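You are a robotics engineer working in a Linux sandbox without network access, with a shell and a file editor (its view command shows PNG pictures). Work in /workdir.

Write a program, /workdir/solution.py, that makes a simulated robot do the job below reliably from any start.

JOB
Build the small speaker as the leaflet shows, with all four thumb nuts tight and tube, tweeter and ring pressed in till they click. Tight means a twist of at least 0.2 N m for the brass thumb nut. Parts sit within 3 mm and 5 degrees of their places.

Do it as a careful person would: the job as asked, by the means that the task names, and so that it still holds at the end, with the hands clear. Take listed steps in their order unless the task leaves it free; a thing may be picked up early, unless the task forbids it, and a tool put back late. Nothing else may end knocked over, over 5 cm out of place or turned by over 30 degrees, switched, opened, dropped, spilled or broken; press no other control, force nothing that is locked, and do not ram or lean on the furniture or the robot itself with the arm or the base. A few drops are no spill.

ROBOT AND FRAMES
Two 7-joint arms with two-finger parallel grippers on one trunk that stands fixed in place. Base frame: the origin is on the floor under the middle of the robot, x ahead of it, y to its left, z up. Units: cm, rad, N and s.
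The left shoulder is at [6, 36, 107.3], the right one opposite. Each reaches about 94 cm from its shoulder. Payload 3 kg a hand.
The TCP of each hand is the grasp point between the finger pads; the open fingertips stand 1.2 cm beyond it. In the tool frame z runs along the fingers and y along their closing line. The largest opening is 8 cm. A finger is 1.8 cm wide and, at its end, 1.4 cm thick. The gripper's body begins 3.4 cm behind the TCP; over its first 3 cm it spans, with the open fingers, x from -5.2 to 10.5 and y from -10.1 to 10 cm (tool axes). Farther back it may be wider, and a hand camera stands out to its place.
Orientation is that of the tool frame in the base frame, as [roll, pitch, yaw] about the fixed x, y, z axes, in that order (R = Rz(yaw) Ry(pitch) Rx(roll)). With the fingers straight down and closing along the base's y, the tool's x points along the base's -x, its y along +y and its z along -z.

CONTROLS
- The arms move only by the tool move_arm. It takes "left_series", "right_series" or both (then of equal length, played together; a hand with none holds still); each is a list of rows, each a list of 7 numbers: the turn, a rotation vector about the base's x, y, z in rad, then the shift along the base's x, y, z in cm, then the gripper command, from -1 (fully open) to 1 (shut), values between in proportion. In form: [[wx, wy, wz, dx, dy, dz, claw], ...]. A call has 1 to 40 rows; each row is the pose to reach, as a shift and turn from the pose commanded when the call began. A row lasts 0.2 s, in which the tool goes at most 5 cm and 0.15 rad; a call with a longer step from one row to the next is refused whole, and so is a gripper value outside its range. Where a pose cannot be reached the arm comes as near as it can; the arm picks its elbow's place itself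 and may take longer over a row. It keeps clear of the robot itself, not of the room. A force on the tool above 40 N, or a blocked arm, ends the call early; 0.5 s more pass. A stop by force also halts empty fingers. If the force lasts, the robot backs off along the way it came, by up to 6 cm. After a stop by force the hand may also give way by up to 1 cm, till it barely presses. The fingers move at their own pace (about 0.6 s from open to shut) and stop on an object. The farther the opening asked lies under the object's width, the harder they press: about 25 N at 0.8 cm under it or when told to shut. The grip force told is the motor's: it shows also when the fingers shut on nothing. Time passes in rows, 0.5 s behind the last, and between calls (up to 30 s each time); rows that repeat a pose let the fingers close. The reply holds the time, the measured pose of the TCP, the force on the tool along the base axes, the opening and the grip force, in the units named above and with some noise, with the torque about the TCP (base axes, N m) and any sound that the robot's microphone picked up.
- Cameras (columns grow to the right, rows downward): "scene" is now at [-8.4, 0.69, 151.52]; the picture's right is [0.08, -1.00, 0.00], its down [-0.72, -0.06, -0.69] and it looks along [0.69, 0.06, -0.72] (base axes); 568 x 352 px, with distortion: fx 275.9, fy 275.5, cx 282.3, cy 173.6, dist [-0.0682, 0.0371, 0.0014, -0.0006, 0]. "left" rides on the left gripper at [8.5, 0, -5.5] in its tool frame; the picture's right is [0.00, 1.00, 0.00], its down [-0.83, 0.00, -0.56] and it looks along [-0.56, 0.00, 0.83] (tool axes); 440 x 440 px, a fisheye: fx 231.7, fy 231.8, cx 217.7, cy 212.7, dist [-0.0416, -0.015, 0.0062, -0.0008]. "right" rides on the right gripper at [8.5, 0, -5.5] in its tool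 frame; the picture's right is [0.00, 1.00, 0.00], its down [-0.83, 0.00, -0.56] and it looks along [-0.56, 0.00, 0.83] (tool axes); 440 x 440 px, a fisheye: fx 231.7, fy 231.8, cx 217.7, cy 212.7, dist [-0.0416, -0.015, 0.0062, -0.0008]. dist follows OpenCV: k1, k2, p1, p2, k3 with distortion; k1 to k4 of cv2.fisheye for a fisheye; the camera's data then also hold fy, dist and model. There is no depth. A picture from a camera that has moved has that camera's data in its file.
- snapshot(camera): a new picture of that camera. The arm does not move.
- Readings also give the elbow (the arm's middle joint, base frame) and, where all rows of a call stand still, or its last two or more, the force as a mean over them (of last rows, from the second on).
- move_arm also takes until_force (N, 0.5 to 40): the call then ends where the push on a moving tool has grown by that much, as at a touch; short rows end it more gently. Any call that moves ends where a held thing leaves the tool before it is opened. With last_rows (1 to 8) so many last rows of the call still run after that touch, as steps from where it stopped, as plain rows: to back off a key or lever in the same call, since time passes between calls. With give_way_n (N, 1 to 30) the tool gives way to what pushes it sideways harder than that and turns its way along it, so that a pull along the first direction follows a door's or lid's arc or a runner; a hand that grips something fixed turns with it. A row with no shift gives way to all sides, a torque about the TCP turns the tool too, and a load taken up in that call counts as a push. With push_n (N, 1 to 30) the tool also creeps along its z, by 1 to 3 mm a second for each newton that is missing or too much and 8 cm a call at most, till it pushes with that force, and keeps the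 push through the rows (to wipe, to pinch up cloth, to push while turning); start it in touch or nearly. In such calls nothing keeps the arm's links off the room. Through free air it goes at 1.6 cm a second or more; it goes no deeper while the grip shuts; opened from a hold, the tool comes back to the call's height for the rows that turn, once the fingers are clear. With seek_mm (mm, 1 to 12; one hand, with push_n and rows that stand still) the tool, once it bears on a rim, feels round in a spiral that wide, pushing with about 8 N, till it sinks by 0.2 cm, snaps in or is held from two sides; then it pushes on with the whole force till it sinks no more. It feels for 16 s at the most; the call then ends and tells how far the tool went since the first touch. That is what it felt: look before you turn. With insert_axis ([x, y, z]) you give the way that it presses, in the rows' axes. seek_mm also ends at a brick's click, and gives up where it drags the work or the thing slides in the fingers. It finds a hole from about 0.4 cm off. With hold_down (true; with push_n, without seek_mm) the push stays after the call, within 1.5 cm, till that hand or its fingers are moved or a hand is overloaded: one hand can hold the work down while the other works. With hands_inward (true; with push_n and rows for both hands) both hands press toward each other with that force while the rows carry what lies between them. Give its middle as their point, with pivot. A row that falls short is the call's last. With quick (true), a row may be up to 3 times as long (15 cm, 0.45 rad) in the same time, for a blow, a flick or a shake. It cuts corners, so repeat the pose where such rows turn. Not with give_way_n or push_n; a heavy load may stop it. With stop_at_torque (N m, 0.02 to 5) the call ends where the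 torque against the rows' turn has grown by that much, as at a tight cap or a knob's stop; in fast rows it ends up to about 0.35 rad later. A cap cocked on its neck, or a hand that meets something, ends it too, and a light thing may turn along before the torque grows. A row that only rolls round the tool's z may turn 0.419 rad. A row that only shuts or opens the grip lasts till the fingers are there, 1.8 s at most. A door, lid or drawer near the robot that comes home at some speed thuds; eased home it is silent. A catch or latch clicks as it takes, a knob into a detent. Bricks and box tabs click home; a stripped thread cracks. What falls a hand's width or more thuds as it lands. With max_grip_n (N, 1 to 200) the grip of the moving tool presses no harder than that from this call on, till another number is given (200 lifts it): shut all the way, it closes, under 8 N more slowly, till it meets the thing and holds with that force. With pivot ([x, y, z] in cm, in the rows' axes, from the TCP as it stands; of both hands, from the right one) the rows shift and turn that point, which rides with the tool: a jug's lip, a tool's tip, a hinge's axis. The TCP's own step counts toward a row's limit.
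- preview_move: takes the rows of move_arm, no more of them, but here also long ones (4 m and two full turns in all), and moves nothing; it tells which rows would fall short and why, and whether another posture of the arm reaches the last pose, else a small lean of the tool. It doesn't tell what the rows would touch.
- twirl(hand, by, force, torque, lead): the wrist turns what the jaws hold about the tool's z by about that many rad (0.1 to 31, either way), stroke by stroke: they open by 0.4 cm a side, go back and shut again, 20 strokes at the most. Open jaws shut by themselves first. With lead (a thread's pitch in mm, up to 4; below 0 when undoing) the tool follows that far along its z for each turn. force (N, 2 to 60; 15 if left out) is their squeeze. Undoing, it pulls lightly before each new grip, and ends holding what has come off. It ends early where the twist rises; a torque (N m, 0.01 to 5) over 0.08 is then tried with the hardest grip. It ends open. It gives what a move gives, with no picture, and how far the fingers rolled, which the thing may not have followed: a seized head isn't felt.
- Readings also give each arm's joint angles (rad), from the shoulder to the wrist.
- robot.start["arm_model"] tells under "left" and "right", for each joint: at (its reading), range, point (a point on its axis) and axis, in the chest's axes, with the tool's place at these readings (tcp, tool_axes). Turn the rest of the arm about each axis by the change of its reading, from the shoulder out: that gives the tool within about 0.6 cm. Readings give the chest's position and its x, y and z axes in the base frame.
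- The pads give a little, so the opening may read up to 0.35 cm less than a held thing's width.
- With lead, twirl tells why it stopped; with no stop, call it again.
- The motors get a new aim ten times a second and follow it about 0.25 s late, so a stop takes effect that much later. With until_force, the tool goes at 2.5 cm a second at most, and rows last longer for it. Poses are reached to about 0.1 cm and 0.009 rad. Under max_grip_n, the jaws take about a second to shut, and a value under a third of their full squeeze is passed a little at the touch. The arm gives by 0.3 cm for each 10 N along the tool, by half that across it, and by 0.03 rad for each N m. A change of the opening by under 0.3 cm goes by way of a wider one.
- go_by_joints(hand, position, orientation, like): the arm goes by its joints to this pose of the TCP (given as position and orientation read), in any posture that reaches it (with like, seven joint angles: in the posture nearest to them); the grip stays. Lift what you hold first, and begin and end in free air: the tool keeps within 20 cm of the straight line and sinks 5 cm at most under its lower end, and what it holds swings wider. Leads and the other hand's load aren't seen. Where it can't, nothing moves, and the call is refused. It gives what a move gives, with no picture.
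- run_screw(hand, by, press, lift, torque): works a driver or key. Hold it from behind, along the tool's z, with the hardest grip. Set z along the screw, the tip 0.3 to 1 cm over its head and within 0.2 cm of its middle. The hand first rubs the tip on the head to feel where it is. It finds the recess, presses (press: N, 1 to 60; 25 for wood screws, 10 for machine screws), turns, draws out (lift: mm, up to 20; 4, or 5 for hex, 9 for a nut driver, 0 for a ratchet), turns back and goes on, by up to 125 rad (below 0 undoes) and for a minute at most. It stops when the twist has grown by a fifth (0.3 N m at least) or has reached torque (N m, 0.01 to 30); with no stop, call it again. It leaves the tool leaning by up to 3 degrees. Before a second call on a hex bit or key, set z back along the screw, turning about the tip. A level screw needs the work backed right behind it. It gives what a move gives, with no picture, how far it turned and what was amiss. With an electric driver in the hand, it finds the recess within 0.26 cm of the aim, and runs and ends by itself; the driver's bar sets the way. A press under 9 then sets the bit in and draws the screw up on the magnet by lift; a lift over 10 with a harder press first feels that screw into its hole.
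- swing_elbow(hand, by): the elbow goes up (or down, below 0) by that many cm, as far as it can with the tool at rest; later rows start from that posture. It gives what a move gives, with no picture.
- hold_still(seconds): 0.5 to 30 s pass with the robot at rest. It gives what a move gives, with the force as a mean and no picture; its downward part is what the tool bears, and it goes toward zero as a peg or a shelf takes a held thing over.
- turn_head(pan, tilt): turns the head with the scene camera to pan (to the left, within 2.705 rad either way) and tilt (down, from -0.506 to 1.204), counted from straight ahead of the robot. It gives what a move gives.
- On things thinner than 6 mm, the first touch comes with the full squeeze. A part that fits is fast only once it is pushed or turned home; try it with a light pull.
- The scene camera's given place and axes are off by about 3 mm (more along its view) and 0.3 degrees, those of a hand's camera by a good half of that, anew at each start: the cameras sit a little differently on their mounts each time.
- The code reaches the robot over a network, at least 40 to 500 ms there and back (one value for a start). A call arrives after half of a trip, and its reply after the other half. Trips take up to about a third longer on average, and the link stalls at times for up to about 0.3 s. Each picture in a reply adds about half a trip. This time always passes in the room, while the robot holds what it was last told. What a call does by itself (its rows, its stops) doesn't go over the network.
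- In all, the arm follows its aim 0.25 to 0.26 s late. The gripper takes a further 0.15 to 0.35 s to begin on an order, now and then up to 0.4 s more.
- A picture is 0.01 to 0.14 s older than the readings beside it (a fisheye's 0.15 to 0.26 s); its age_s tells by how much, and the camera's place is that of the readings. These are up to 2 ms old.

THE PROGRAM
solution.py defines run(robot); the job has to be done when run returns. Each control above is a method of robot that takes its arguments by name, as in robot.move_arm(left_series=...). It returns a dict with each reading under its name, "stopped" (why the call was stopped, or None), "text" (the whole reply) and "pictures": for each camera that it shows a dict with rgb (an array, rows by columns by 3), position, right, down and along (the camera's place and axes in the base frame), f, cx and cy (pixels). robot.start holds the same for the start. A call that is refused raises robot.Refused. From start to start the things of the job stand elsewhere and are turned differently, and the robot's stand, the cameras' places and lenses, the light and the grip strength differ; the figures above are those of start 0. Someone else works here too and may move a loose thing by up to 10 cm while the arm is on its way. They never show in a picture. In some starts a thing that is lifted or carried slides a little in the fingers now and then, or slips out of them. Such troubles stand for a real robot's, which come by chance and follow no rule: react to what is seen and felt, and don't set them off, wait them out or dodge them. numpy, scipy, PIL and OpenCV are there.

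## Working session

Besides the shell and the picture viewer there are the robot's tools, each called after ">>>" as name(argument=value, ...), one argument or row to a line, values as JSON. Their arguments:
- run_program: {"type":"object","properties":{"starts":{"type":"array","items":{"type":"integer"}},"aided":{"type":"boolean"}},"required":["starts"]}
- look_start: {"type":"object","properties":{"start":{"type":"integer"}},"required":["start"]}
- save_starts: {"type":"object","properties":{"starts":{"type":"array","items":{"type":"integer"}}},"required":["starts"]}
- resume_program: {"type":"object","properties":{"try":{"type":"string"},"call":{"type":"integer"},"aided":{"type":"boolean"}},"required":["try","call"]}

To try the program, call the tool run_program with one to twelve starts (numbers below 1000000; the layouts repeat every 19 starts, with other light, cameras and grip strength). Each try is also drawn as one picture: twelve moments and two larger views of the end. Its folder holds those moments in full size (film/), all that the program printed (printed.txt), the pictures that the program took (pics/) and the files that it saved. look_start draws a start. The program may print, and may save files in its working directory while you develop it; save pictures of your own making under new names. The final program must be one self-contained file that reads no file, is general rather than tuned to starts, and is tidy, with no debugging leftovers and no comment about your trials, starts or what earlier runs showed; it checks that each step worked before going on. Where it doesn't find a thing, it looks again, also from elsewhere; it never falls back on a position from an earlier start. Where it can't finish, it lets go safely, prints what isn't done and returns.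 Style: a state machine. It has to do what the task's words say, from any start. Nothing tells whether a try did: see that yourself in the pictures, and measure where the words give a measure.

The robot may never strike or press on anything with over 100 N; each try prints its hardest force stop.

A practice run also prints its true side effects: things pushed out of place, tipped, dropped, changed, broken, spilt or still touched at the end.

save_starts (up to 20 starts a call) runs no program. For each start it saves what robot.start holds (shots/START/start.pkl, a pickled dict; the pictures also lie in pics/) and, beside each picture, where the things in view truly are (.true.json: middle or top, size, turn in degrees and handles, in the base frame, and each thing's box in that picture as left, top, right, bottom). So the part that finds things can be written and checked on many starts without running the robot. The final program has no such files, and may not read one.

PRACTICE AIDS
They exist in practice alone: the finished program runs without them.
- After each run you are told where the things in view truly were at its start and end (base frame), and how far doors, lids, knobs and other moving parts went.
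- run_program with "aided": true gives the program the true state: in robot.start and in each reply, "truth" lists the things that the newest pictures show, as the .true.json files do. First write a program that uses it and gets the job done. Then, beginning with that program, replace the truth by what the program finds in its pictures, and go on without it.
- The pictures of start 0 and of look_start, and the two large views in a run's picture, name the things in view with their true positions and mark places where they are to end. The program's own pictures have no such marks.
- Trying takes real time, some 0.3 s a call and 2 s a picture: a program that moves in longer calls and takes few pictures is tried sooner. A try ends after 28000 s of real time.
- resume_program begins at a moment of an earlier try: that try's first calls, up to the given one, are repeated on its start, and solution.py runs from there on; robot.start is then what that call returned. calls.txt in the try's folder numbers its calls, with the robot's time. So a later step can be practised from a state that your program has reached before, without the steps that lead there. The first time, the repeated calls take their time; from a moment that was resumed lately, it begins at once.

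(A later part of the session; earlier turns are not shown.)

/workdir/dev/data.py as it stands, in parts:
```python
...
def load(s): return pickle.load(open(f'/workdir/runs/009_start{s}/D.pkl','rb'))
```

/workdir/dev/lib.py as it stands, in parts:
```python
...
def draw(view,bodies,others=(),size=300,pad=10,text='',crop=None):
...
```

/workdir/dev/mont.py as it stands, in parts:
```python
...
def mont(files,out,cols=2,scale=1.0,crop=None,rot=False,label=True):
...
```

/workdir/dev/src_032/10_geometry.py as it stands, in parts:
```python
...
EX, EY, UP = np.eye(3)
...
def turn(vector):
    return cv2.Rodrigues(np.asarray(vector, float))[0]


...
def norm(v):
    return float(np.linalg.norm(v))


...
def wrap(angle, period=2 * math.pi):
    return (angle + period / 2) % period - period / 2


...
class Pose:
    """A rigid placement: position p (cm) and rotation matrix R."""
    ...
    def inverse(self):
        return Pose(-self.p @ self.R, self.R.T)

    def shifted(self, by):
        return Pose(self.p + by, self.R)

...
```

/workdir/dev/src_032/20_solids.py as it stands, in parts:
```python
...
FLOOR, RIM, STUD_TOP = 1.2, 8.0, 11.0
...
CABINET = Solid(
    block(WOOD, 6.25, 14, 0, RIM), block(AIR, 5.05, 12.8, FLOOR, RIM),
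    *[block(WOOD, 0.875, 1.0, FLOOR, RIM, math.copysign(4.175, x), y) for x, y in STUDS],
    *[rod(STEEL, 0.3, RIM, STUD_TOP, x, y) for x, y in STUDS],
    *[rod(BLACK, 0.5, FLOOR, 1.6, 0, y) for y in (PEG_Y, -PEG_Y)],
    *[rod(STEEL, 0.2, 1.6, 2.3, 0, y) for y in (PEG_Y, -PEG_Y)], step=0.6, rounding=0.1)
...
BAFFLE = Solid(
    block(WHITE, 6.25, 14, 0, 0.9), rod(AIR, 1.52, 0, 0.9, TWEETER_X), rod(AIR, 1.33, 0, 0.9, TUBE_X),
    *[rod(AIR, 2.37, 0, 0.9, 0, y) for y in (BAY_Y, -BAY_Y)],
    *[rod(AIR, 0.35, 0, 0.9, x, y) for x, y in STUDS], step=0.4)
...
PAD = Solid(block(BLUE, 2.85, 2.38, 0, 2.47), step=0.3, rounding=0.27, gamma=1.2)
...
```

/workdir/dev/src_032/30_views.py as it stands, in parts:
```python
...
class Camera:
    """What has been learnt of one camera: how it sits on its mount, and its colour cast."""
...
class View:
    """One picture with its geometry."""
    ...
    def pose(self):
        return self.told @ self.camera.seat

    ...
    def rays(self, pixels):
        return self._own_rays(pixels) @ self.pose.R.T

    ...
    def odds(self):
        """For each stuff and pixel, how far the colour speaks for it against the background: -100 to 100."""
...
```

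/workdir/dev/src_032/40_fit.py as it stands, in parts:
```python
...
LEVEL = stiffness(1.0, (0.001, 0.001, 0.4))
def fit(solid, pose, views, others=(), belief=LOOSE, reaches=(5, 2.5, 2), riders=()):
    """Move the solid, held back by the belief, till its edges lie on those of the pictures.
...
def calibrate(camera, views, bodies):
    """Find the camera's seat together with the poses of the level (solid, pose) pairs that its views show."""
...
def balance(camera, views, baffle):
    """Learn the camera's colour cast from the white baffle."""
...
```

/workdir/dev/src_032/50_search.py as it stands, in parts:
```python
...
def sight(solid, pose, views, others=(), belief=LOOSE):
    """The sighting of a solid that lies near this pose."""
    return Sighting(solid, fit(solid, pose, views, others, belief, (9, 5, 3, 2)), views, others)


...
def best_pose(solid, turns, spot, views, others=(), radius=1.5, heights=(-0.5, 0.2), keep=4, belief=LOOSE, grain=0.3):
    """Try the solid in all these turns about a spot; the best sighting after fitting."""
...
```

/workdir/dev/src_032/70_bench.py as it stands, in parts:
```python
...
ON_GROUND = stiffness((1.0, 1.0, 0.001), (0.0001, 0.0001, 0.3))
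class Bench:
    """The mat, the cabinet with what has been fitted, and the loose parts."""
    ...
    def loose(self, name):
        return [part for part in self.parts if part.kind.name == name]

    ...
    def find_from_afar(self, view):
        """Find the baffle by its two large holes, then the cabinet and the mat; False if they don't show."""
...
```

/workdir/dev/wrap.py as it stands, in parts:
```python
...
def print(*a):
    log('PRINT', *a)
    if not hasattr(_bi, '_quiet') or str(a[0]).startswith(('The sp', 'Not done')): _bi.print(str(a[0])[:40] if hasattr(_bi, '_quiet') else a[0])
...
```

View /workdir/runs/032_start305/film.png

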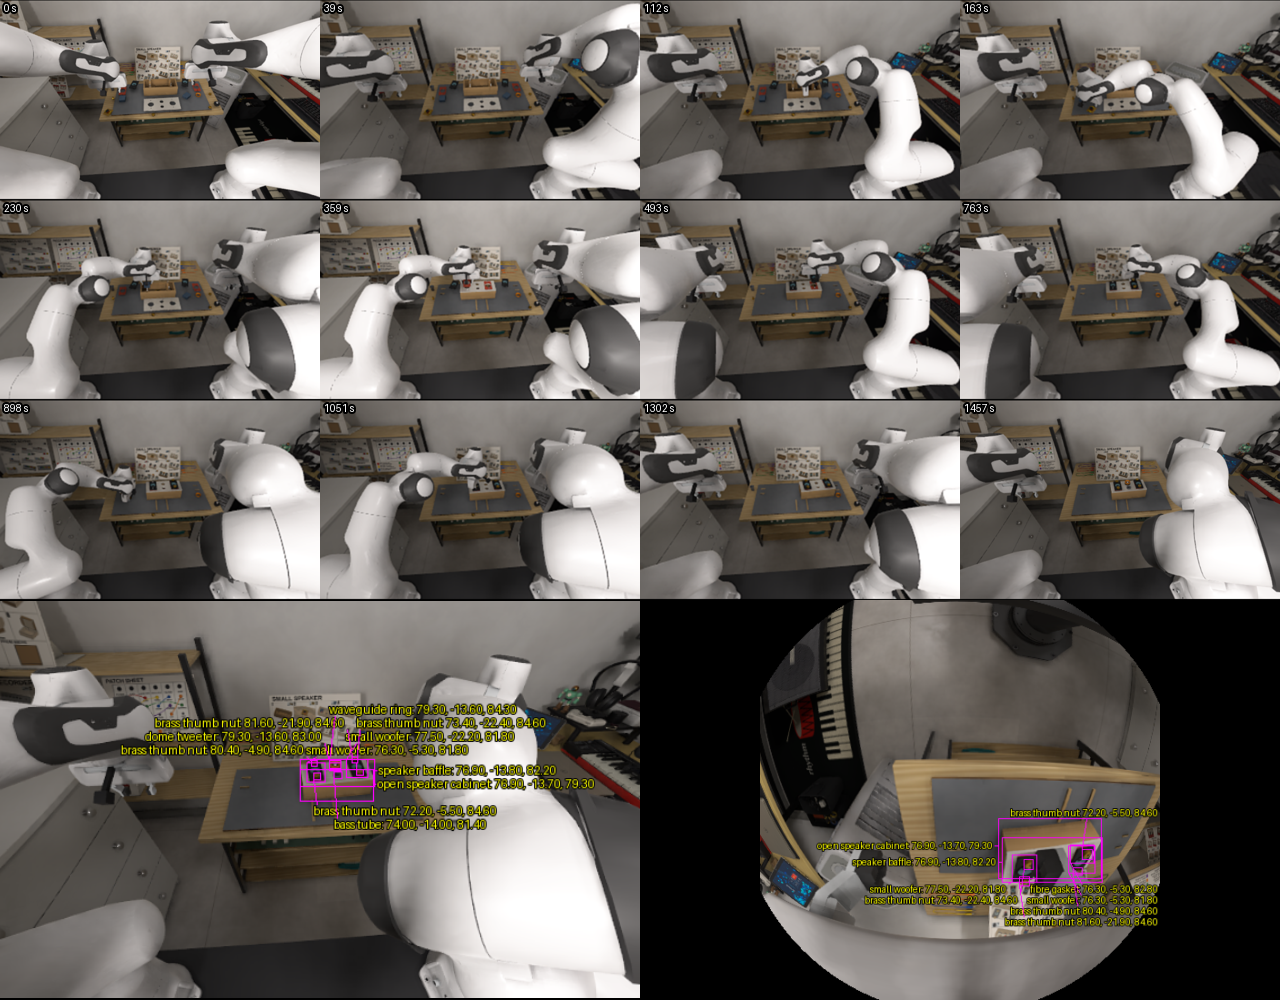

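```bash
cd /workdir; ls runs/032_start300/pics | head -8; ls runs/032_start300/pics | wc -l; cat runs/032_start300/printed.txt; cat runs/032_start300/pics/$(ls runs/032_start300/pics | grep json | sed -n 30p); echo; cat dev/mont.py; sed -n 1,60p dev/lib.py; cat dev/src/30_views.py
```

```text
000_left.json
000_left.png
000_right.json
000_right.png
000_scene.json
000_scene.png
003_scene.json
003_scene.png
218
The speaker is built.
{"position": [72.37, 40.3, 86.11], "right": [-0.9987, 0.0293, -0.042], "down": [-0.0005, 0.8136, 0.5815], "along": [0.0512, 0.5807, -0.8125], "f": 231.7, "cx": 217.7, "cy": 212.7, "fy": 231.8, "dist": [-0.0416, -0.015, 0.0062, -0.0008], "model": "fisheye", "age_s": 0.226}
import sys, cv2, numpy as np
def mont(files,out,cols=2,scale=1.0,crop=None,rot=False,label=True):
    ims=[]
    for f in files:
        im=cv2.imread(f) if isinstance(f,str) else f
        if crop: im=im[crop[1]:crop[3],crop[0]:crop[2]]
        if rot: im=im[::-1,::-1]
        im=cv2.resize(im,None,fx=scale,fy=scale,interpolation=cv2.INTER_CUBIC if scale>=1 else cv2.INTER_AREA)
        if label and isinstance(f,str): cv2.putText(im,'/'.join(f.split('/')[-3:]).replace('/pics',''),(3,12),0,0.4,(0,255,255),1)
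        ims.append(im)
    h=max(i.shape[0] for i in ims); w=max(i.shape[1] for i in ims)
    rows=(len(ims)+cols-1)//cols
    M=np.zeros((rows*h,cols*w,3),np.uint8)
    for k,i in enumerate(ims): M[k//cols*h:k//cols*h+i.shape[0],k%cols*w:k%cols*w+i.shape[1]]=i
    cv2.imwrite(out,M)
if __name__=='__main__':
    import argparse
    a=argparse.ArgumentParser(); a.add_argument('files',nargs='+'); a.add_argument('-o',default='/tmp/m.png'); a.add_argument('-c',type=int,default=2); a.add_argument('-s',type=float,default=1); a.add_argument('-k',default=None); a.add_argument('-r',action='store_true')
    g=a.parse_args(); mont(g.files,g.o,min(g.c,len(g.files)),g.s,[int(x) for x in g.k.split(',')] if g.k else None,g.r)
import glob as _g, pickle, time
exec(compile(''.join(open(f).read() for f in sorted(_g.glob('/workdir/dev/src/*.py'))),'SRC','exec'))
np.set_printoptions(precision=3,suppress=True,linewidth=200)
from scipy.spatial.transform import Rotation
from mont import mont
def draw(view,bodies,others=(),size=300,pad=10,text='',crop=None):
    T=[Trace(view,s,p,others).measure(2) for s,p in bodies]
    px=view.project(bodies[0][1](bodies[0][0].creases[0])); px=np.clip(px,0,view.rgb.shape[1::-1]); c=(px.min(0)+px.max(0))/2; h=(px.max(0)-px.min(0)).max()/2+pad
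    if crop: c=np.array(crop[:2]);h=crop[2]
    k=size/2/h*(-1 if view.fisheye else 1); M=np.array([[k,0,size/2-k*c[0]],[0,k,size/2-k*c[1]]])
    im=cv2.warpAffine((255*(view.rgb[:,:,::-1]/255)**0.75).astype(np.uint8),M,(size,size),flags=cv2.INTER_CUBIC)
    for t in T:
        for q,s in zip(t.pixels@M[:,:2].T+M[:,2],t.support()):
            u,v=int(round(q[0])),int(round(q[1]))
            if 0<=u<size and 0<=v<size: im[v:v+2,u:u+1]=(0,255,0) if s>0.4 else (255,0,255)
    cv2.putText(im,text,(2,11),0,0.4,(0,255,255))
    return im
# ---------------------------------------------------------------- pictures

CAMERA_PITCH = math.atan2(8.5, 12.5)
CAMERA_MOUNT = Pose([8.5, 0, -5.5], turn(-EY * CAMERA_PITCH) @ turn(UP * math.pi / 2))

VIVID = (BLUE, RED, TEAL, BRASS, ORANGE, OCHRE, YELLOW)
# Mean and spread of each stuff's tones (see View.raw_tones).
TONES = {
    WOOD: ((4.6, 0.195, 0.355), (0.45, 0.03, 0.045)), STEEL: ((4.85, 0.01, 0.03), (0.35, 0.035, 0.06)),
    WHITE: ((5.2, 0.02, 0.06), (0.22, 0.02, 0.025)), BLACK: ((3.78, 0.0, 0.0), (0.19, 0.035, 0.04)),
    BLUE: ((4.15, -0.17, -0.14), (0.35, 0.04, 0.04)), RED: ((4.52, 0.77, 0.25), (0.25, 0.07, 0.045)),
    TEAL: ((4.34, -0.27, -0.04), (0.28, 0.045, 0.03)), BRASS: ((4.66, 0.255, 0.95), (0.35, 0.045, 0.17)),
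    ORANGE: ((4.8, 0.44, 0.85), (0.28, 0.05, 0.2)), GREY: ((4.2, -0.01, 0.0), (0.42, 0.03, 0.045)),
    OCHRE: ((4.55, 0.24, 0.65), (0.3, 0.03, 0.09)), YELLOW: ((4.85, 0.19, 1.08), (0.28, 0.03, 0.17)),
    COPPER: ((4.1, 0.66, 0.95), (0.25, 0.12, 0.25)), FELT: ((4.38, -0.015, -0.01), (0.22, 0.022, 0.022)),
    PINE: ((4.8, 0.145, 0.315), (0.28, 0.025, 0.035)),
}


def sample(image, pixels, smooth=cv2.INTER_LINEAR):
    """The image's values at an array of (column, row) places."""
    places = pixels.reshape(-1, 2).astype(np.float32)
    padded = np.resize(places, (len(places) // 1024 + 1, 1024, 2)) if len(places) else np.zeros((1, 1, 2), np.float32)
    values = cv2.remap(image, padded, None, smooth)
    return values.reshape(-1, *image.shape[2:])[:len(places)].reshape(*pixels.shape[:-1], *image.shape[2:])


def look_up(layers, layer, pixels):
    rows, columns = layers.shape[1:]
    places = (pixels + 0.5).astype(np.int32)
    return layers[layer, places[..., 1].clip(0, rows - 1), places[..., 0].clip(0, columns - 1)]


class Camera:
    """What has been learnt of one camera: how it sits on its mount, and its colour cast."""

    def __init__(self):
        self.seat = Pose()
        self.white = np.zeros(3)
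        self.masks = {}


class View:
    """One picture with its geometry."""

    def __init__(self, picture, camera, gap=None):
        self.camera = camera
        self.rgb = np.asarray(picture["rgb"], np.uint8)
        u, _, vt = np.linalg.svd(np.array([picture["right"], picture["down"], picture["along"]], float).T)
        self.told = Pose(picture["position"], u @ vt)
        self.tool = self.told @ CAMERA_MOUNT.inverse()
        self.focus = np.array([picture["f"], picture.get("fy", picture["f"])], float)
        self.centre = np.array([picture["cx"], picture["cy"]], float)
        self.k = np.append(np.array(picture.get("dist", []), float), np.zeros(5))
        self.fisheye = picture.get("model") == "fisheye"
        self.free = self._free_pixels(gap)
        self._slopes = {}
        self._odds = None
        self._gaps = None

    @property
    def pose(self):
        return self.told @ self.camera.seat

    def _distort(self, q):
        k = self.k
        if self.fisheye:
            r = np.hypot(q[..., 0], q[..., 1]) + 1e-12
            t = np.minimum(np.arctan2(r, q[..., 2]), 1.5)
            s = t * t
            return q[..., :2] * (t * (1 + s * (k[0] + s * (k[1] + s * (k[2] + s * k[3])))) / r)[..., None]
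        x, y = (np.clip(q[..., i] / np.maximum(q[..., 2], 1e-3), -2, 2) for i in (0, 1))
        s = x * x + y * y
        g = 1 + s * (k[0] + s * (k[1] + s * k[4]))
        return np.stack([x * g + 2 * k[2] * x * y + k[3] * (s + 2 * x * x),
                         y * g + k[2] * (s + 2 * y * y) + 2 * k[3] * x * y], -1)

    def project(self, points):
        return self._distort(self.pose.local(points)) * self.focus + self.centre

    def _own_rays(self, pixels):
        goal = (np.asarray(pixels, float) - self.centre) / self.focus
        m = goal.copy()
        for _ in range(7):
            t = np.linalg.norm(m, axis=-1, keepdims=True) + 1e-12
            q = np.concatenate([m * np.sin(t) / t, np.cos(t)] if self.fisheye else [m, 1 + 0 * t], -1)
            m += goal - self._distort(q)
        return unit(q)

    def rays(self, pixels):
        return self._own_rays(pixels) @ self.pose.R.T

    def _free_pixels(self, gap):
        """1 where the picture shows the room, 0 on the robot's own hand and outside the lens."""
        key = None if gap is None else round(gap * 5)
        if key not in self.camera.masks:
            rows, columns = self.rgb.shape[:2]
            free = np.zeros((rows, columns), np.uint8)
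            free[3:-3, 3:-3] = 1
            if gap is not None:
                pixels = np.stack(np.meshgrid(np.arange(0.5, columns, 2), np.arange(0.5, rows, 2)), -1)
                rays = self._own_rays(pixels).reshape(-1, 3)
                depth, _ = Solid(*hand_blocks(gap)[:10]).cast(CAMERA_MOUNT.p, rays @ CAMERA_MOUNT.R.T)
                clear = (np.isinf(depth) & (rays[:, 2] > 0.5)).reshape(pixels.shape[:2]).astype(np.uint8)
                free &= cv2.erode(cv2.resize(clear, (columns, rows)), np.ones((11, 11), np.uint8))
            self.camera.masks[key] = free
        return self.camera.masks[key]

    def shows(self, points, others=()):
        """Which of the points are in the picture and not hidden by the other (solid, pose) pairs."""
        seen = sample(self.free, self.project(points), cv2.INTER_NEAREST) > 0
        eye = self.pose.p
        far = np.linalg.norm(points - eye, axis=1)
        rays = (points - eye) / far[:, None]
        for solid, pose in others:
            middle = pose(solid.middle) - eye
            along = np.clip(rays @ middle, 0, far)
            near = seen & (np.linalg.norm(rays * along[:, None] - middle, axis=1) < solid.radius)
            if near.any():
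                seen[near] = solid.cast(pose.local(eye), rays[near] @ pose.R)[0] > far[near] - 0.3
        return seen

    def slopes(self, gamma=2.2):
        """Gradients of the light along the columns and the rows, and the light itself."""
        if gamma not in self._slopes:
            light = cv2.GaussianBlur((self.rgb.astype(np.float32) / 255) ** gamma, (0, 0), 0.6)
            light = cv2.transform(light, np.array([[0.35, 0.5, 0.15], [1, -1, 0], [0.5, 0.5, -1]]))
            gradients = [cv2.Scharr(light, cv2.CV_32F, *order, scale=1 / 32) for order in ((1, 0), (0, 1))]
            self._slopes[gamma] = [*gradients, light[..., 0] + 0.01]
        return self._slopes[gamma]

    def raw_tones(self):
        """Log brightness, red over green, and green over blue."""
        r, g, b = cv2.split(np.log(cv2.GaussianBlur(self.rgb.astype(np.float32), (0, 0), 0.7) + 12))
        return cv2.merge([(r + g) / 2, r - g, g - b])

    @property
    def odds(self):
        """For each stuff and pixel, how far the colour speaks for it against the background: -100 to 100."""
        if self._odds is None:
            tones = cv2.split(self.raw_tones() - self.camera.white.astype(np.float32))

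            def likeness(stuff):
                mean, spread = TONES[stuff]
                return -3 * np.log1p(sum(((t - m) / s) ** 2 for t, m, s in zip(tones, mean, spread)) / 5)

            rest = np.maximum.reduce([likeness(stuff) for stuff in (FELT, PINE, WOOD, WHITE)])
            self._odds = np.zeros((len(TONES) + 1, *self.free.shape), np.int8)
            for stuff in TONES:
                self._odds[stuff] = np.clip(likeness(stuff) - np.maximum(rest, -4.5) + 0.5, -2, 2) * 50 * self.free
        return self._odds

    @property
    def gaps(self):
        """For each of eight directions and each pixel, the distance to the nearest such edge, in quarter pixels."""
        if self._gaps is None:
            gx, gy, light = self.slopes()
            gain = (3000 / light ** 0.75)[..., None]
            edges = cv2.Canny((gx * gain).astype(np.int16), (gy * gain).astype(np.int16), 55, 90, L2gradient=True) > 0
            doubled = np.arctan2(2 * (gx * gy).sum(2), (gx * gx - gy * gy).sum(2))
            self._gaps = np.zeros((8, *edges.shape), np.uint8)
            for k in range(8):
                chosen = edges & (np.cos(doubled - k * math.pi / 4) > 0.72)
                far = cv2.distanceTransform((~chosen).astype(np.uint8), cv2.DIST_L2, 3)
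                self._gaps[k] = np.where(self.free, np.minimum(far * 4, 254), 255)
        return self._gaps
```

```bash
cd /workdir; cat dev/src/40_fit.py dev/src/50_search.py; cat dev/wrap.py
```

```text
# ---------------------------------------------------------------- fitting shapes to pictures

EDGE_BIAS = 0.25  # pixels by which an edge seems to lie toward its bright side


class Trace:
    """The visible edges of a solid in one view, and the picture's edges found across them."""

    def __init__(self, view, solid, pose, others=()):
        self.view = view
        self.solid = solid
        eye = pose.local(view.pose.p)
        points, tangents, outs = solid.outlines(eye)
        probes = points + 0.015 * outs - eye
        far = np.linalg.norm(probes, axis=1)
        keep = solid.cast(eye, probes / far[:, None])[0] > far - 0.01
        self.possible = int(keep.sum())
        keep[keep] = view.shows(pose(points[keep]), others)
        facing = abs((unit(np.cross(probes, tangents)) * outs).sum(1, keepdims=True))
        inset = solid.rounding * outs * (math.sqrt(2) - 1 / facing.clip(math.sqrt(0.5)))
        self.points, tangents = pose((points - inset)[keep]), tangents[keep] @ pose.R.T
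        places = view.project(self.points + np.vstack([np.zeros(3), 0.01 * np.eye(3)])[:, None])
        self.pixels = places[0]
        rates = (places[1:] - self.pixels) * 100
        self.along = unit(np.einsum("nk,knu->nu", tangents, rates))
        self.across = self.along[:, ::-1] * [1, -1]
        self.rate = np.einsum("nu,knu->nk", self.across, rates)
        aside = unit(self.rate) @ pose.R * 1.5 / (np.linalg.norm(self.rate, axis=1, keepdims=True) + 1e-6)
        depth, stuff = solid.cast(eye, unit(np.vstack([points[keep] - aside, points[keep] + aside]) - eye))
        depth, self.sides = np.minimum(depth, 1e3).reshape(2, -1), stuff.reshape(2, -1)
        plain = np.where(abs(depth[0] - depth[1]) > 0.5, 0.6, 0.35) * np.where(self.sides[0] == BLACK, 0.4, 1.0)
        self.weight = np.where(self.sides[0] != self.sides[1], 1.0, plain)

    def measure(self, reach):
        """Look so many pixels to both sides; note the place and the worth of every edge found."""
        steps = np.arange(-reach - 0.5, reach + 0.6, 0.5)
        places = self.pixels[:, None] + steps[:, None] * self.across[:, None]
        gx, gy, light = (sample(g, places, cv2.INTER_CUBIC) for g in self.view.slopes(self.solid.gamma))
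        nx, ny = self.across[:, 0, None, None], self.across[:, 1, None, None]
        across = gx * nx + gy * ny
        power, stray = np.linalg.norm(across, axis=2), np.linalg.norm(gx * ny - gy * nx, axis=2)[:, 1:-1]
        a, b, c = power[:, :-2], power[:, 1:-1], power[:, 2:]
        light = light[:, 1:-1].clip(0.01)
        clean = np.maximum(b * b - 3 * stray * stray, 0) * 900 * self.solid.faintness / light ** 1.5
        self.worth = ((b > a) & (b >= c)) * clean / (clean + 1.0)
        self.offset = steps[1:-1] + np.clip(0.25 * (c - a) / np.maximum(2 * b - a - c, 1e-6), -0.3, 0.3)
        for stuff, other, side in ((*self.sides, -1), (*self.sides[::-1], 1)):
            beside = places[:, 1:-1] + side * 2 * self.across[:, None]
            odds = look_up(self.view.odds, np.where(stuff == AIR, other, stuff)[:, None], beside) / 100
            sense = np.where(stuff == AIR, -1.0 * np.isin(other, VIVID), np.isin(stuff, VIVID + (BLACK,)))
            self.worth *= np.clip(1 + 0.8 * sense[:, None] * odds, 0, 1)
        self.light = across[:, 1:-1, 0] / light
        self.offset -= EDGE_BIAS * np.tanh(5 * self.light)
        return self

    def match(self, moved, spread):
        """For edges that have moved so far: where the picture wants them, and how surely."""
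        near = self.worth * np.exp(-0.5 * ((self.offset - moved[:, None]) / spread) ** 2)
        total = near.sum(1)
        return (near * self.offset).sum(1) / (total + 1e-9), self.weight * total / (total + 0.25)

    def support(self, spread=0.8):
        return (self.worth * np.exp(-0.5 * (self.offset / spread) ** 2)).max(1)

    def jacobian(self, about):
        return np.c_[self.rate, np.cross(self.points - about, self.rate)]


def stiffness(shift, rotation, axes=np.eye(3)):
    """The weight of a belief about a pose, from its spreads along and about the given axes."""
    frame = np.kron(np.eye(2), axes)
    spreads = np.append(np.broadcast_to(shift, 3), np.broadcast_to(rotation, 3))
    return frame @ np.diag(spreads ** -2.0) @ frame.T


LOOSE = stiffness(1.0, 0.4)
LEVEL = stiffness(1.0, (0.001, 0.001, 0.4))


def fit(solid, pose, views, others=(), belief=LOOSE, reaches=(5, 2.5, 2), riders=()):
    """Move the solid, held back by the belief, till its edges lie on those of the pictures.

    The riders, (solid, place on it) pairs, move along and are matched too."""
    prior = pose
    for reach in reaches:
        group = [(solid, pose)] + [(rider, pose @ place) for rider, place in riders]
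        traces = [Trace(view, *body, [*others, *group[:k], *group[k + 1:]]).measure(reach + 1)
                  for view in views for k, body in enumerate(group)]
        middle = pose(solid.middle)
        jacobians = [trace.jacobian(middle) for trace in traces]
        back = np.append(prior(solid.middle) - middle, turn_of(prior.R @ pose.R.T))
        step = np.zeros(6)
        for spread in np.geomspace(reach * 0.5, max(0.6, reach * 0.2), 6):
            normal, side = belief.copy(), belief @ back
            for trace, jacobian in zip(traces, jacobians):
                wanted, sure = trace.match(jacobian @ step, spread)
                weighted = jacobian.T * (sure / (0.6 + spread ** 2))
                normal += weighted @ jacobian
                side += weighted @ wanted
            step = np.linalg.solve(normal, side)
        R = turn(step[3:]) @ pose.R
        pose = Pose(middle + step[:3] - R @ solid.middle, R)
    return pose


def edge_support(solid, pose, views, others=()):
    """The share of the solid's visible edges that the pictures confirm."""
    traces = [Trace(view, solid, pose, others).measure(2) for view in views]
    return sum(t.weight @ t.support() for t in traces) / (sum(t.weight.sum() for t in traces) + 3)


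def calibrate(camera, views, bodies):
    """Find the camera's seat together with the poses of the level (solid, pose) pairs that its views show."""
    bodies = list(bodies)
    size = 6 + 6 * len(bodies)
    for reach in (7, 4, 2.5, 2):
        rows = []
        for view, (k, (solid, pose)) in itertools.product(views, enumerate(bodies)):
            trace = Trace(view, solid, pose, bodies[:k] + bodies[k + 1:]).measure(reach + 1)
            jacobian = np.zeros((len(trace.points), size))
            jacobian[:, :6] = -trace.jacobian(view.pose.p) @ np.kron(np.eye(2), view.pose.R)
            jacobian[:, 6 * k + 6:6 * k + 12] = trace.jacobian(pose.p)
            rows.append((trace, jacobian))
        belief = np.kron(np.eye(len(bodies) + 1), LEVEL)
        belief[:6, :6] = stiffness(0.15, 0.003)
        back = np.concatenate([-camera.seat.p, -turn_of(camera.seat.R)]
                              + [np.append(np.zeros(3), swing(pose.axis, UP)) for _, pose in bodies])
        step = np.zeros(size)
        for spread in np.geomspace(reach * 0.5, max(0.6, reach * 0.2), 6):
            normal, side = belief.copy(), belief @ back
            for trace, jacobian in rows:
                wanted, sure = trace.match(jacobian @ step, spread)
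                weighted = jacobian.T * (sure / (0.6 + spread ** 2))
                normal += weighted @ jacobian
                side += weighted @ wanted
            step = np.linalg.solve(normal, side)
        steps = step.reshape(-1, 2, 3)
        camera.seat = camera.seat @ Pose(steps[0, 0], turn(steps[0, 1]))
        bodies = [(solid, pose.shifted(shift).turned(by)) for (solid, pose), (shift, by) in zip(bodies, steps[1:])]
    return [pose for _, pose in bodies]


def balance(camera, views, baffle):
    """Learn the camera's colour cast from the white baffle."""
    spots = baffle([(x, y, 0.9) for x in (-5, -2, 2, 5) for y in (-12.5, -5, -3, 3, 5, 12.5)])
    tones = np.vstack([sample(view.raw_tones(), view.project(spots))[view.shows(spots)] for view in views])
    if len(tones) > 10:
        camera.white = (np.median(tones, 0) - TONES[WHITE][0]) * [0.5, 1, 1]


# ---------------------------------------------------------------- finding things

ANY_SPIN = [turn(UP * k * math.pi / 8) for k in range(16)]
LENGTHWISE, CROSSWISE = ANY_SPIN[::8], ANY_SPIN[4::8]


class Kind:
    """A kind of part: its shape, its telling colour, how it is gripped and how it can lie.

    Its holds are (width, height, spins) of the proper grip, then of spare ones that serve to set it upright."""

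    def __init__(self, name, solid, colour, width, grip_z, lies=None, entry=0.0, period=math.pi, spare=()):
        self.name = name
        self.solid = solid
        self.colour = colour
        self.width = width
        self.grip = Pose(UP * grip_z, DOWN)
        self.holds = [(width, grip_z, LENGTHWISE if lies else ANY_SPIN), *spare]
        self.entry = entry
        self.period = period
        self.round = lies is None
        spins = [turn(UP * a) for a in np.radians(np.arange(0, 360, 30 if self.round else 15))]
        self.upright = spins[:1 if self.round else round(12 * period / math.pi)]
        if self.round:
            lies = [EY * math.radians(a) for a in (22, 44, 66, 88, 112, 145)]
        self.fallen = [spin @ turn(lie) for lie in lies for spin in spins]
        if colour not in (RED, BLUE, WHITE):
            self.fallen += [spin @ turn(EY * math.pi) for spin in self.upright]


def face_points(view, solid, pose, others, count):
    """Evenly spread points of the solid that the view shows, their stuffs, and the area that each stands for."""
    eye = pose.local(view.pose.p)
    ahead = unit(solid.middle - eye)
    u = unit(np.cross(ahead, EX if abs(ahead[0]) < 0.8 else EY))
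    axes = np.array([u, np.cross(ahead, u)])
    corners = np.array(list(itertools.product(*zip(solid.low, solid.high)))) - eye
    spread = corners @ axes.T / np.maximum(corners @ ahead, 1.0)[:, None]
    low, size = spread.min(0), np.ptp(spread, axis=0)
    run = (np.arange(count) + 0.5) / count
    rays = unit(ahead + (low + size * np.stack(np.meshgrid(run, run), -1).reshape(-1, 2)) @ axes)
    depth, stuff = solid.cast(eye, rays)
    hit = stuff != AIR
    points = pose(eye + rays[hit] * depth[hit, None])
    seen = view.shows(points, others)
    return points[seen], stuff[hit][seen], size.prod() * (norm(solid.middle - eye) / count) ** 2, int(hit.sum())


class Sighting:
    """How well the pictures bear out a solid at a pose."""

    def __init__(self, solid, pose, views, others=()):
        self.pose = pose
        self.middle = pose(solid.middle)
        self.score = self.shown = 0.0
        edges, colours = np.array([0, 3.0]), np.array([0, 3.0])
        for view in views:
            points, stuff, area, whole = face_points(view, solid, pose, others, 36)
            if not len(points):
                continue
            odds = look_up(view.odds, stuff, view.project(points)) / 100
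            trace = Trace(view, solid, pose, others).measure(2)
            good, weight = trace.weight @ trace.support(), trace.weight.sum()
            self.score += area * odds.sum() + 1.5 * solid.step * (good - 0.35 * weight)
            self.shown += len(points) / whole
            edges += good, weight
            colours += (odds > -0.2).sum(), len(odds)
        self.edges, self.colour = edges[0] / edges[1], colours[0] / colours[1]
        vivid = np.isin(solid.stuff, VIVID).any()
        self.fair = self.edges > (0.27 if vivid else 0.38) and self.colour > 0.68 and self.shown > 0.4
        self.good = self.edges > 0.55 and self.colour > 0.82 and self.shown > 0.6

    def __lt__(self, other):
        return self.score < other.score


def sight(solid, pose, views, others=(), belief=LOOSE):
    """The sighting of a solid that lies near this pose."""
    return Sighting(solid, fit(solid, pose, views, others, belief, (9, 5, 3, 2)), views, others)


def slide(solid, pose, views, others, shifts, grain):
    """The best of the given shifts of a pose, with a rough score."""
    total = np.zeros(len(shifts))
    middle = pose(solid.middle)
    for view in views:
        points, stuff, area, _ = face_points(view, solid, pose, others, 13)
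        if not len(points):
            continue
        moves = (view.project(middle + shifts) - view.project(middle))[:, None].astype(np.float32)
        total += look_up(view.odds, stuff, view.project(points).astype(np.float32) + moves).sum(1) * area / 100
        trace = Trace(view, solid, pose, others)
        every = len(trace.points) // 70 + 1
        across = trace.across[::every]
        bins = np.round(np.arctan2(across[:, 1], across[:, 0]) * 8 / math.pi).astype(int) % 8
        spread = max(1.0, 0.6 * grain * view.focus[0] / norm(middle - view.pose.p))
        worth = np.append(np.exp(-0.5 * (np.arange(255) / 4 / spread) ** 2) - 0.45, 0)
        gaps = look_up(view.gaps, bins, trace.pixels[::every].astype(np.float32) + moves)
        total += worth[gaps] @ trace.weight[::every] * 1.5 * solid.step * every
    return total.max(), pose.shifted(shifts[total.argmax()])


def resting(solid, R, spot):
    """The pose in which the solid, turned by R, has its middle over the spot and its lowest point level with it."""
    middle = R @ solid.middle
    return Pose(spot - [middle[0], middle[1], (solid.creases[0] @ R[2]).min()], R)


def overturned(solid, pose):
    return pose @ Pose(UP * solid.high[2], turn(EX * math.pi))


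def best_pose(solid, turns, spot, views, others=(), radius=1.5, heights=(-0.5, 0.2), keep=4, belief=LOOSE, grain=0.3):
    """Try the solid in all these turns about a spot; the best sighting after fitting."""
    run = np.arange(-round(radius / grain), round(radius / grain) + 1) * grain
    shifts = np.array([s for s in itertools.product(run, run, heights) if math.hypot(s[0], s[1]) < radius + grain / 2])
    rough = sorted((slide(solid, resting(solid, R, spot), views, others, shifts, grain) for R in turns),
                   key=lambda found: -found[0])
    return max(sight(solid, pose, views, others, belief) for _, pose in rough[:keep])


def sweep(solid, pose, views, others=()):
    """The best sighting of a large, level body that may have been pushed some way from this pose."""
    turns = [pose.R @ turn(UP * a) for a in (-0.15, 0, 0.15)]
    spots = [pose.p + [x, y, 0] for x, y in itertools.product(range(-12, 13, 4), repeat=2) if math.hypot(x, y) < 13]
    return max(best_pose(solid, turns, spot, views, others, 2.8, (0,), 1, LEVEL, 0.7) for spot in spots)


def identify(kind, spot, views, others=(), thorough=True):
    """How a part of this kind lies about the spot: upright, else in any way."""
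    best = best_pose(kind.solid, kind.upright, spot, views, others, radius=1.8, keep=2)
    if thorough or not best.good:
        if best.colour > 0.6:
            spot = np.append(best.middle[:2], spot[2])
        other = best_pose(kind.solid, kind.upright + kind.fallen, spot, views, others, keep=6)
        if other.score > best.score + (0.03 * abs(best.score) if other.pose.tilt > 2.4 else 0):
            best = other
    return best


def blobs(kind, views, grid, open_ground, others=()):
    """The points of a grid on the open ground where the pictures hint at this kind; best first."""
    solid = kind.solid
    size = (solid.high[0] + solid.high[1]) / 2
    points = grid.reshape(-1, 3) + UP * 0.7 * solid.high[2]
    total, count = np.zeros((len(points), 2)), np.full((len(points), 1), 0.3)
    for view in views:
        far = np.linalg.norm(points - view.pose.p, axis=1)
        seen = open_ground.ravel() & (far < 45)
        seen[seen] = view.shows(points[seen], others)
        pixels = view.project(points[seen])
        least = -60 if kind.colour == GREY else 0
        match = {stuff: look_up(view.odds, stuff, pixels) > least for stuff in set(solid.stuff) - {AIR}}
        hints = np.c_[np.any(list(match.values()), 0), match[kind.colour]].astype(float)
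        if kind.colour not in VIVID:
            near = 4 * size * view.focus[0] / far[seen]
            hints[:, 1] *= (sum(look_up(view.gaps, k, pixels) < near for k in range(8)) / 8) ** 4
        total[seen] += hints
        count[seen] += 1
    shares = (total / count).reshape(*grid.shape[:2], 2)
    blur = 0.7 * size / norm(flat(grid[1, 0] - grid[0, 0]))
    heat = np.sqrt(cv2.GaussianBlur(shares, (0, 0), blur, borderType=cv2.BORDER_CONSTANT).prod(2))
    peaks = (heat >= cv2.dilate(heat, np.ones((5, 5), np.uint8))) & (heat > 0.12)
    return list(grid[peaks][np.argsort(-heat[peaks])])


KINDS = {kind.name: kind for kind in (
    Kind("baffle", BAFFLE, WHITE, 2.05, 1.35, [EX * 0.3, EY * 0.15], entry=3.0, period=2 * math.pi),
    Kind("gasket", GASKET, RED, 5.8, 1.1, [EX * 0.5, EY * 0.3, EY * 0.8], entry=2.1),
    Kind("pad", PAD, BLUE, 4.8, 2.9, [EX * QUARTER, EY * QUARTER, EX * 0.6, EY * 0.6], entry=7.4,
         spare=[(5.8, 2.9, CROSSWISE)]),
    Kind("woofer", WOOFER, BLACK, 5.8, 4.6, [EX * 1.31, EY * 0.82], entry=3.4, spare=[(4.0, 1.8, ANY_SPIN[::2])]),
    Kind("ring", RING, ORANGE, 4.5, 1.5, entry=1.25),
    Kind("board", BOARD, OCHRE, 2.6, 2.2, [EX * 0.8, EY * 0.8, EX * 2.35, EY * 2.6], entry=6.4,
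         spare=[(2.6, 2.2, ANY_SPIN), (5.8, 0.9, CROSSWISE), (6.0, 0.9, LENGTHWISE)]),
    Kind("tweeter", TWEETER, BLACK, 4.6, 3.05, entry=1.6, spare=[(2.9, 1.6, ANY_SPIN)]),
    Kind("nut", NUT, BRASS, 2.45, 1.7, entry=1.2),
    Kind("tube", TUBE, GREY, 3.6, 5.05, entry=3.6, spare=[(2.55, 2.4, ANY_SPIN)]),
)}
KINDS["baffle"].grip = standing([-5.24, 0, 0], QUARTER) @ KINDS["baffle"].grip




# ================================================================ development wrapper (not in the final file)
import pickle as _pickle, time as _time, traceback as _tb, builtins as _bi, resource as _res
np.set_printoptions(precision=2, suppress=True, linewidth=200)
_LOG = [None]; _DROP = float(__import__("os").environ.get("DROP", 0))
def log(*a):
    _bi.print(*a, file=_LOG[0], flush=True)
def print(*a):
    log('PRINT', *a)
    if not hasattr(_bi, '_quiet') or str(a[0]).startswith(('The sp', 'Not done')): _bi.print(str(a[0])[:40] if hasattr(_bi, '_quiet') else a[0])
def _pr(p): return None if p is None else (p.p, p.R)
def _ps(p): return '%s yaw%.0f tilt%.1f' % (p.p, math.degrees(p.yaw), math.degrees(p.tilt))
class _Proxy:
    def __init__(s, robot): s.r = robot; s.start = {k: v for k, v in robot.start.items() if k != 'truth'}; s.Refused = robot.Refused; s.n = 0; s.pic = 0; s.job = None; s.rec = open('rec.pkl', 'wb'); s.truth = []; s.state = ''
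    def dump(s):
        j = s.job; b = j.bench
        return dict(state=s.state, mat=_pr(b.mat), cabinet=_pr(b.cabinet), done=[t.done for t in b.steps], parts=[(p.kind.name, _pr(p.pose)) for p in b.parts], part=b.parts.index(j.part) if j.part in b.parts else None,
                    arm=j.arm.side, arms={a.side: dict(seat=_pr(a.camera.seat), white=a.camera.white, gap=a.gap, pose=_pr(a.pose), held=_pr(a.held) if a.load else None) for a in j.arms})
    def __getattr__(s, name):
        def f(**k):
            a = s.job.arm
            d = ' '.join('%s[%d]%s' % (x[0], len(v), np.array(v[-1])) if 'series' in x else '%s=%s' % (x, v) for x, v in k.items())
            if _DROP and name == 'move_arm' and s.state == 'carry' and a.load and len(k) == 1:
                key, = k; rows = np.array(k[key]); part = a.load
                if 'rng' not in vars(s): s.rng = np.random.default_rng(int(abs(s.start['left_position'][0] * 1000 + s.start['pictures']['scene']['f'] * 1000))); s.seen = set(); s.first = s.rng.integers(0, 12)
                if id(part) not in s.seen and norm(rows[-1, 3:5]) > 8:
                    s.seen.add(id(part))
                    if s.rng.random() < _DROP * dict(board=0.3, nut=0.3, pad=0.7, woofer=0.7).get(part.kind.name, 1):
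                        far = np.linalg.norm(rows[:, 3:5], axis=1); i = max(0, int(np.argmax(far >= s.rng.uniform(0, 1) * far[-1])) - 2)
                        rows[i:i + 3, 6] = 1 - min(8, a.gap + 1.2) / 4; rows = rows[:i + 3]; rows = np.vstack([rows] + [np.append(rows[-1, :6], 1)] * 6)[:40]
                        k = {key: rows.tolist()}; log('PRINT FORCED', part.kind.name)
            try: r = getattr(s.r, name)(**k)
            except s.Refused as e: log('   REFUSED', name, d, e); raise
            s.n += 1
            for side in s.job.arms:
                if side.side + '_series' in k: a = side
            T = r.pop('truth', None)
            if r.get('pictures'):
                s.pic += 1; s.truth = T or []
                c, p = next(iter(r['pictures'].items()))
                _pickle.dump(dict(n=s.n, pic=s.pic, cam=c, png=cv2.imencode('.png', np.asarray(p['rgb'], np.uint8))[1], picture={x: v for x, v in p.items() if x != 'rgb'}, truth=T, **s.dump()), s.rec); s.rec.flush()
                log('   %d pic %d %s' % (s.n, s.pic, c))
            elif a.side + '_position' in r:
                g = lambda x: np.array(r[a.side + '_' + x])
                log('   %d t%.0f %s %s -> %s F%s T%.2f gap%.2f/%.0f j7 %.2f %s %s' % (s.n, r['t'], name[:5], d, g('position'), g('force'), g('ft_torque')[2], g('finger_gap'), g('gripper_force'), g('joint angles')[6], 'STOP ' + r['stopped'] if r['stopped'] else '', 'HEARD %s' % r['heard'] if 'heard' in r else ''),
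                    '|'.join(l for l in r['text'].split('\n') if l and not l.startswith(('left', 'right', 't:', 'chest', 'head', 'truth', 'stopped', 'heard')))[:300])
            return r
        return f
def _true(px, name, point):
    n = 'crossover' if name == 'board' else name
    c = [t for t in px.truth if n in t['name'].split()]
    return min(c, key=lambda t: norm(point - t['centre'])) if c else None
def _cmp(px, name, solid, pose):
    m = pose(solid.middle); t = _true(px, name, m)
    return '%s %s' % (name, _ps(pose)) + (' ERR %s tilt %s dyaw %.0f' % (m - t['centre'], t['tilt'], wrap(math.degrees(pose.yaw) - t['yaw'] - 90, 180)) if t else '')
def run(robot):
    _LOG[0] = open('log.txt', 'w'); px = _Proxy(robot); job = px.job = Job(px); depth = [0]
    def spy(name):
        inner = getattr(job, name)
        def f(*a, **k):
            if not depth[0]:
                px.state = name; log('== %s [%s] t%.0f cpu%.0f' % (name, job.step.title if job.step else '', job.readings['t'], _time.process_time()))
            depth[0] += 1
            try: r = inner(*a, **k)
            finally: depth[0] -= 1
            if name == 'sight_part': log('      sight', r, _cmp(px, job.part.kind.name, job.part.kind.solid, job.part.pose) if job.part.pose else '')
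            if name == 'sight_load' and job.arm.load: log('      load', _cmp(px, job.arm.load.kind.name, job.arm.load.kind.solid, job.arm.pose @ job.arm.held), 'held', job.arm.held.p, job.arm.held.axis)
            if name in ('sight_cabinet', 'calibrate_camera'): log('      cab', r, _cmp(px, 'cabinet', CABINET, job.bench.cabinet))
            if name == 'plan_grasp' and r: log('      grasp', r.arm.side, r.pose.p, 'lean,yaw', *np.round(np.append(*r.arm.lean_and_yaw(r.pose))[[0, 1, 3]], 2), 'open %.1f direct %s cost %.2f' % (r.opening, r.direct, r.cost), job.part.kind.name, *([] if r.ready else ['SHIFT', r.shift, 'BLOCK', [b.kind.name for b in r.blockers]]))
            if name in ('survey', 'search'):
                for p in job.bench.parts if name == 'survey' else [job.part]: log('      part', p.kind.name, p.pose and _ps(p.pose))

            return r
        setattr(job, name, f)
    for name in [n for n, v in vars(Job).items() if callable(v) and n not in ('run', '__init__', 'begin_step')]: spy(name)
    try: job.run()
    except Exception: print(_tb.format_exc()[-900:])
    print('t %.0f calls %d pics %d cpu %.0f mem %.0f' % (job.readings['t'], px.n, px.pic, _time.process_time(), _res.getrusage(0).ru_maxrss / 1e3))
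def _stop_after(n):
    inner = Job.choose
    Job.choose = lambda self: self.finish if sum(s.done for s in self.bench.steps) >= n else inner(self)
```

```bash
cd /workdir/dev; cat > pads.py <<'E'
"""offline: measure the pads and the board in the last pictures of the open cabinet (unaided runs)"""
from lib import *
import glob,json,sys
ims=[]
for d in sorted(glob.glob('/workdir/runs/%s_*'%sys.argv[1])):
    cams={s:Camera() for s in('left','right','scene')}
    def V(f,gap=8.0):
        j=json.load(open(f)); j['rgb']=cv2.imread(f[:-4]+'png')[:,:,::-1]; s=f[:-5].split('_')[-1]
        return View(j,cams[s],None if s=='scene' else gap)
    fs=sorted(f for f in glob.glob(d+'/pics/*.json') if '/000_' not in f)
    b=Bench(); b.find_from_afar(V(fs[0])); zs=[]
    for s in('right','left'):
        vs=[V(f) for f in [f for f in fs if s in f][:5]]; bp=b.loose('baffle')[0].pose
        seen=best_pose(BAFFLE,[bp.R,bp.R@turn(UP*math.pi)],bp.p,vs[1:4],radius=2,heights=(-1.6,-.8,0,.8),belief=LEVEL)
        c=fit(CABINET,b.cabinet.shifted(seen.pose.p-bp.p),vs,belief=ON_GROUND,reaches=(8,4))
        c,p=calibrate(cams[s],vs,[(CABINET,c),(BAFFLE,seen.pose)]); balance(cams[s],vs,p); zs.append(c.p[2])
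    z=np.mean(zs); last={}
    for f in fs[19:60]:
        if 'scene' in f: continue
        v=V(f)
        n,lab,st,cen=cv2.connectedComponentsWithStats((v.odds[BLUE]>30).astype(np.uint8))
        if n<2: continue
        k=1+st[1:,4].argmax()
        if st[k,4]<1200: continue
        r=v.rays(cen[k]); q=v.pose.p+r*(z+3.6-v.pose.p[2])/r[2]
        if abs(q[1])>26 or abs(q[0]-c.p[0]+3)>6: continue
        cab,sg=max(((best_pose(CABINET,[turn(UP*a) for a in(-.08,0,.08)],np.array([q[0],q[1]-sg*8.5,z]),[v],radius=1.8,heights=(0,),keep=1,belief=ON_GROUND,grain=.5),sg) for sg in(1,-1)),key=lambda o:o[0].edges)
        if cab.edges<.4: continue
        place=cab.pose@Pose([0,sg*8.5,FLOOR]); O=[(CABINET,cab.pose)]
        s=sight(PAD,place,[v],O,ON_GROUND)
        if s.edges<.4 or s.colour<.8: continue
        off=place.inverse()@s.pose
        last[sg]=('%.2f cm/%.1f deg'%(norm(off.p),abs(math.degrees(wrap(off.yaw,math.pi)))),draw(v,[(PAD,place)],O,210,35,d[-3:]+' '+f.split('/')[-1][:-5]))
    print(d[-3:],{k:v[0] for k,v in last.items()},flush=True); ims+=[v[1] for v in last.values()]
mont(ims,'/tmp/m.png',6)
E
OMP_NUM_THREADS=1 timeout 550 python pads.py 032
```

```text
300 {1: '0.08 cm/0.5 deg', -1: '0.11 cm/0.4 deg'}
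301 {1: '0.06 cm/0.2 deg', -1: '0.05 cm/0.6 deg'}
302 {1: '0.08 cm/0.1 deg', -1: '0.06 cm/0.2 deg'}
303 {1: '0.17 cm/0.1 deg', -1: '0.10 cm/0.8 deg'}
304 {1: '0.18 cm/0.8 deg', -1: '0.06 cm/0.6 deg'}
305 {1: '0.09 cm/0.8 deg', -1: '0.06 cm/0.3 deg'}
306 {1: '0.03 cm/0.3 deg', -1: '0.13 cm/0.9 deg'}
307 {1: '0.10 cm/0.3 deg', -1: '0.06 cm/0.0 deg'}
308 {1: '0.10 cm/0.4 deg', -1: '0.09 cm/0.1 deg'}
309 {1: '0.07 cm/0.5 deg', -1: '0.04 cm/1.1 deg'}
310 {1: '0.05 cm/0.1 deg', -1: '0.06 cm/1.3 deg'}
311 {1: '0.07 cm/0.2 deg', -1: '0.13 cm/0.1 deg'}
```

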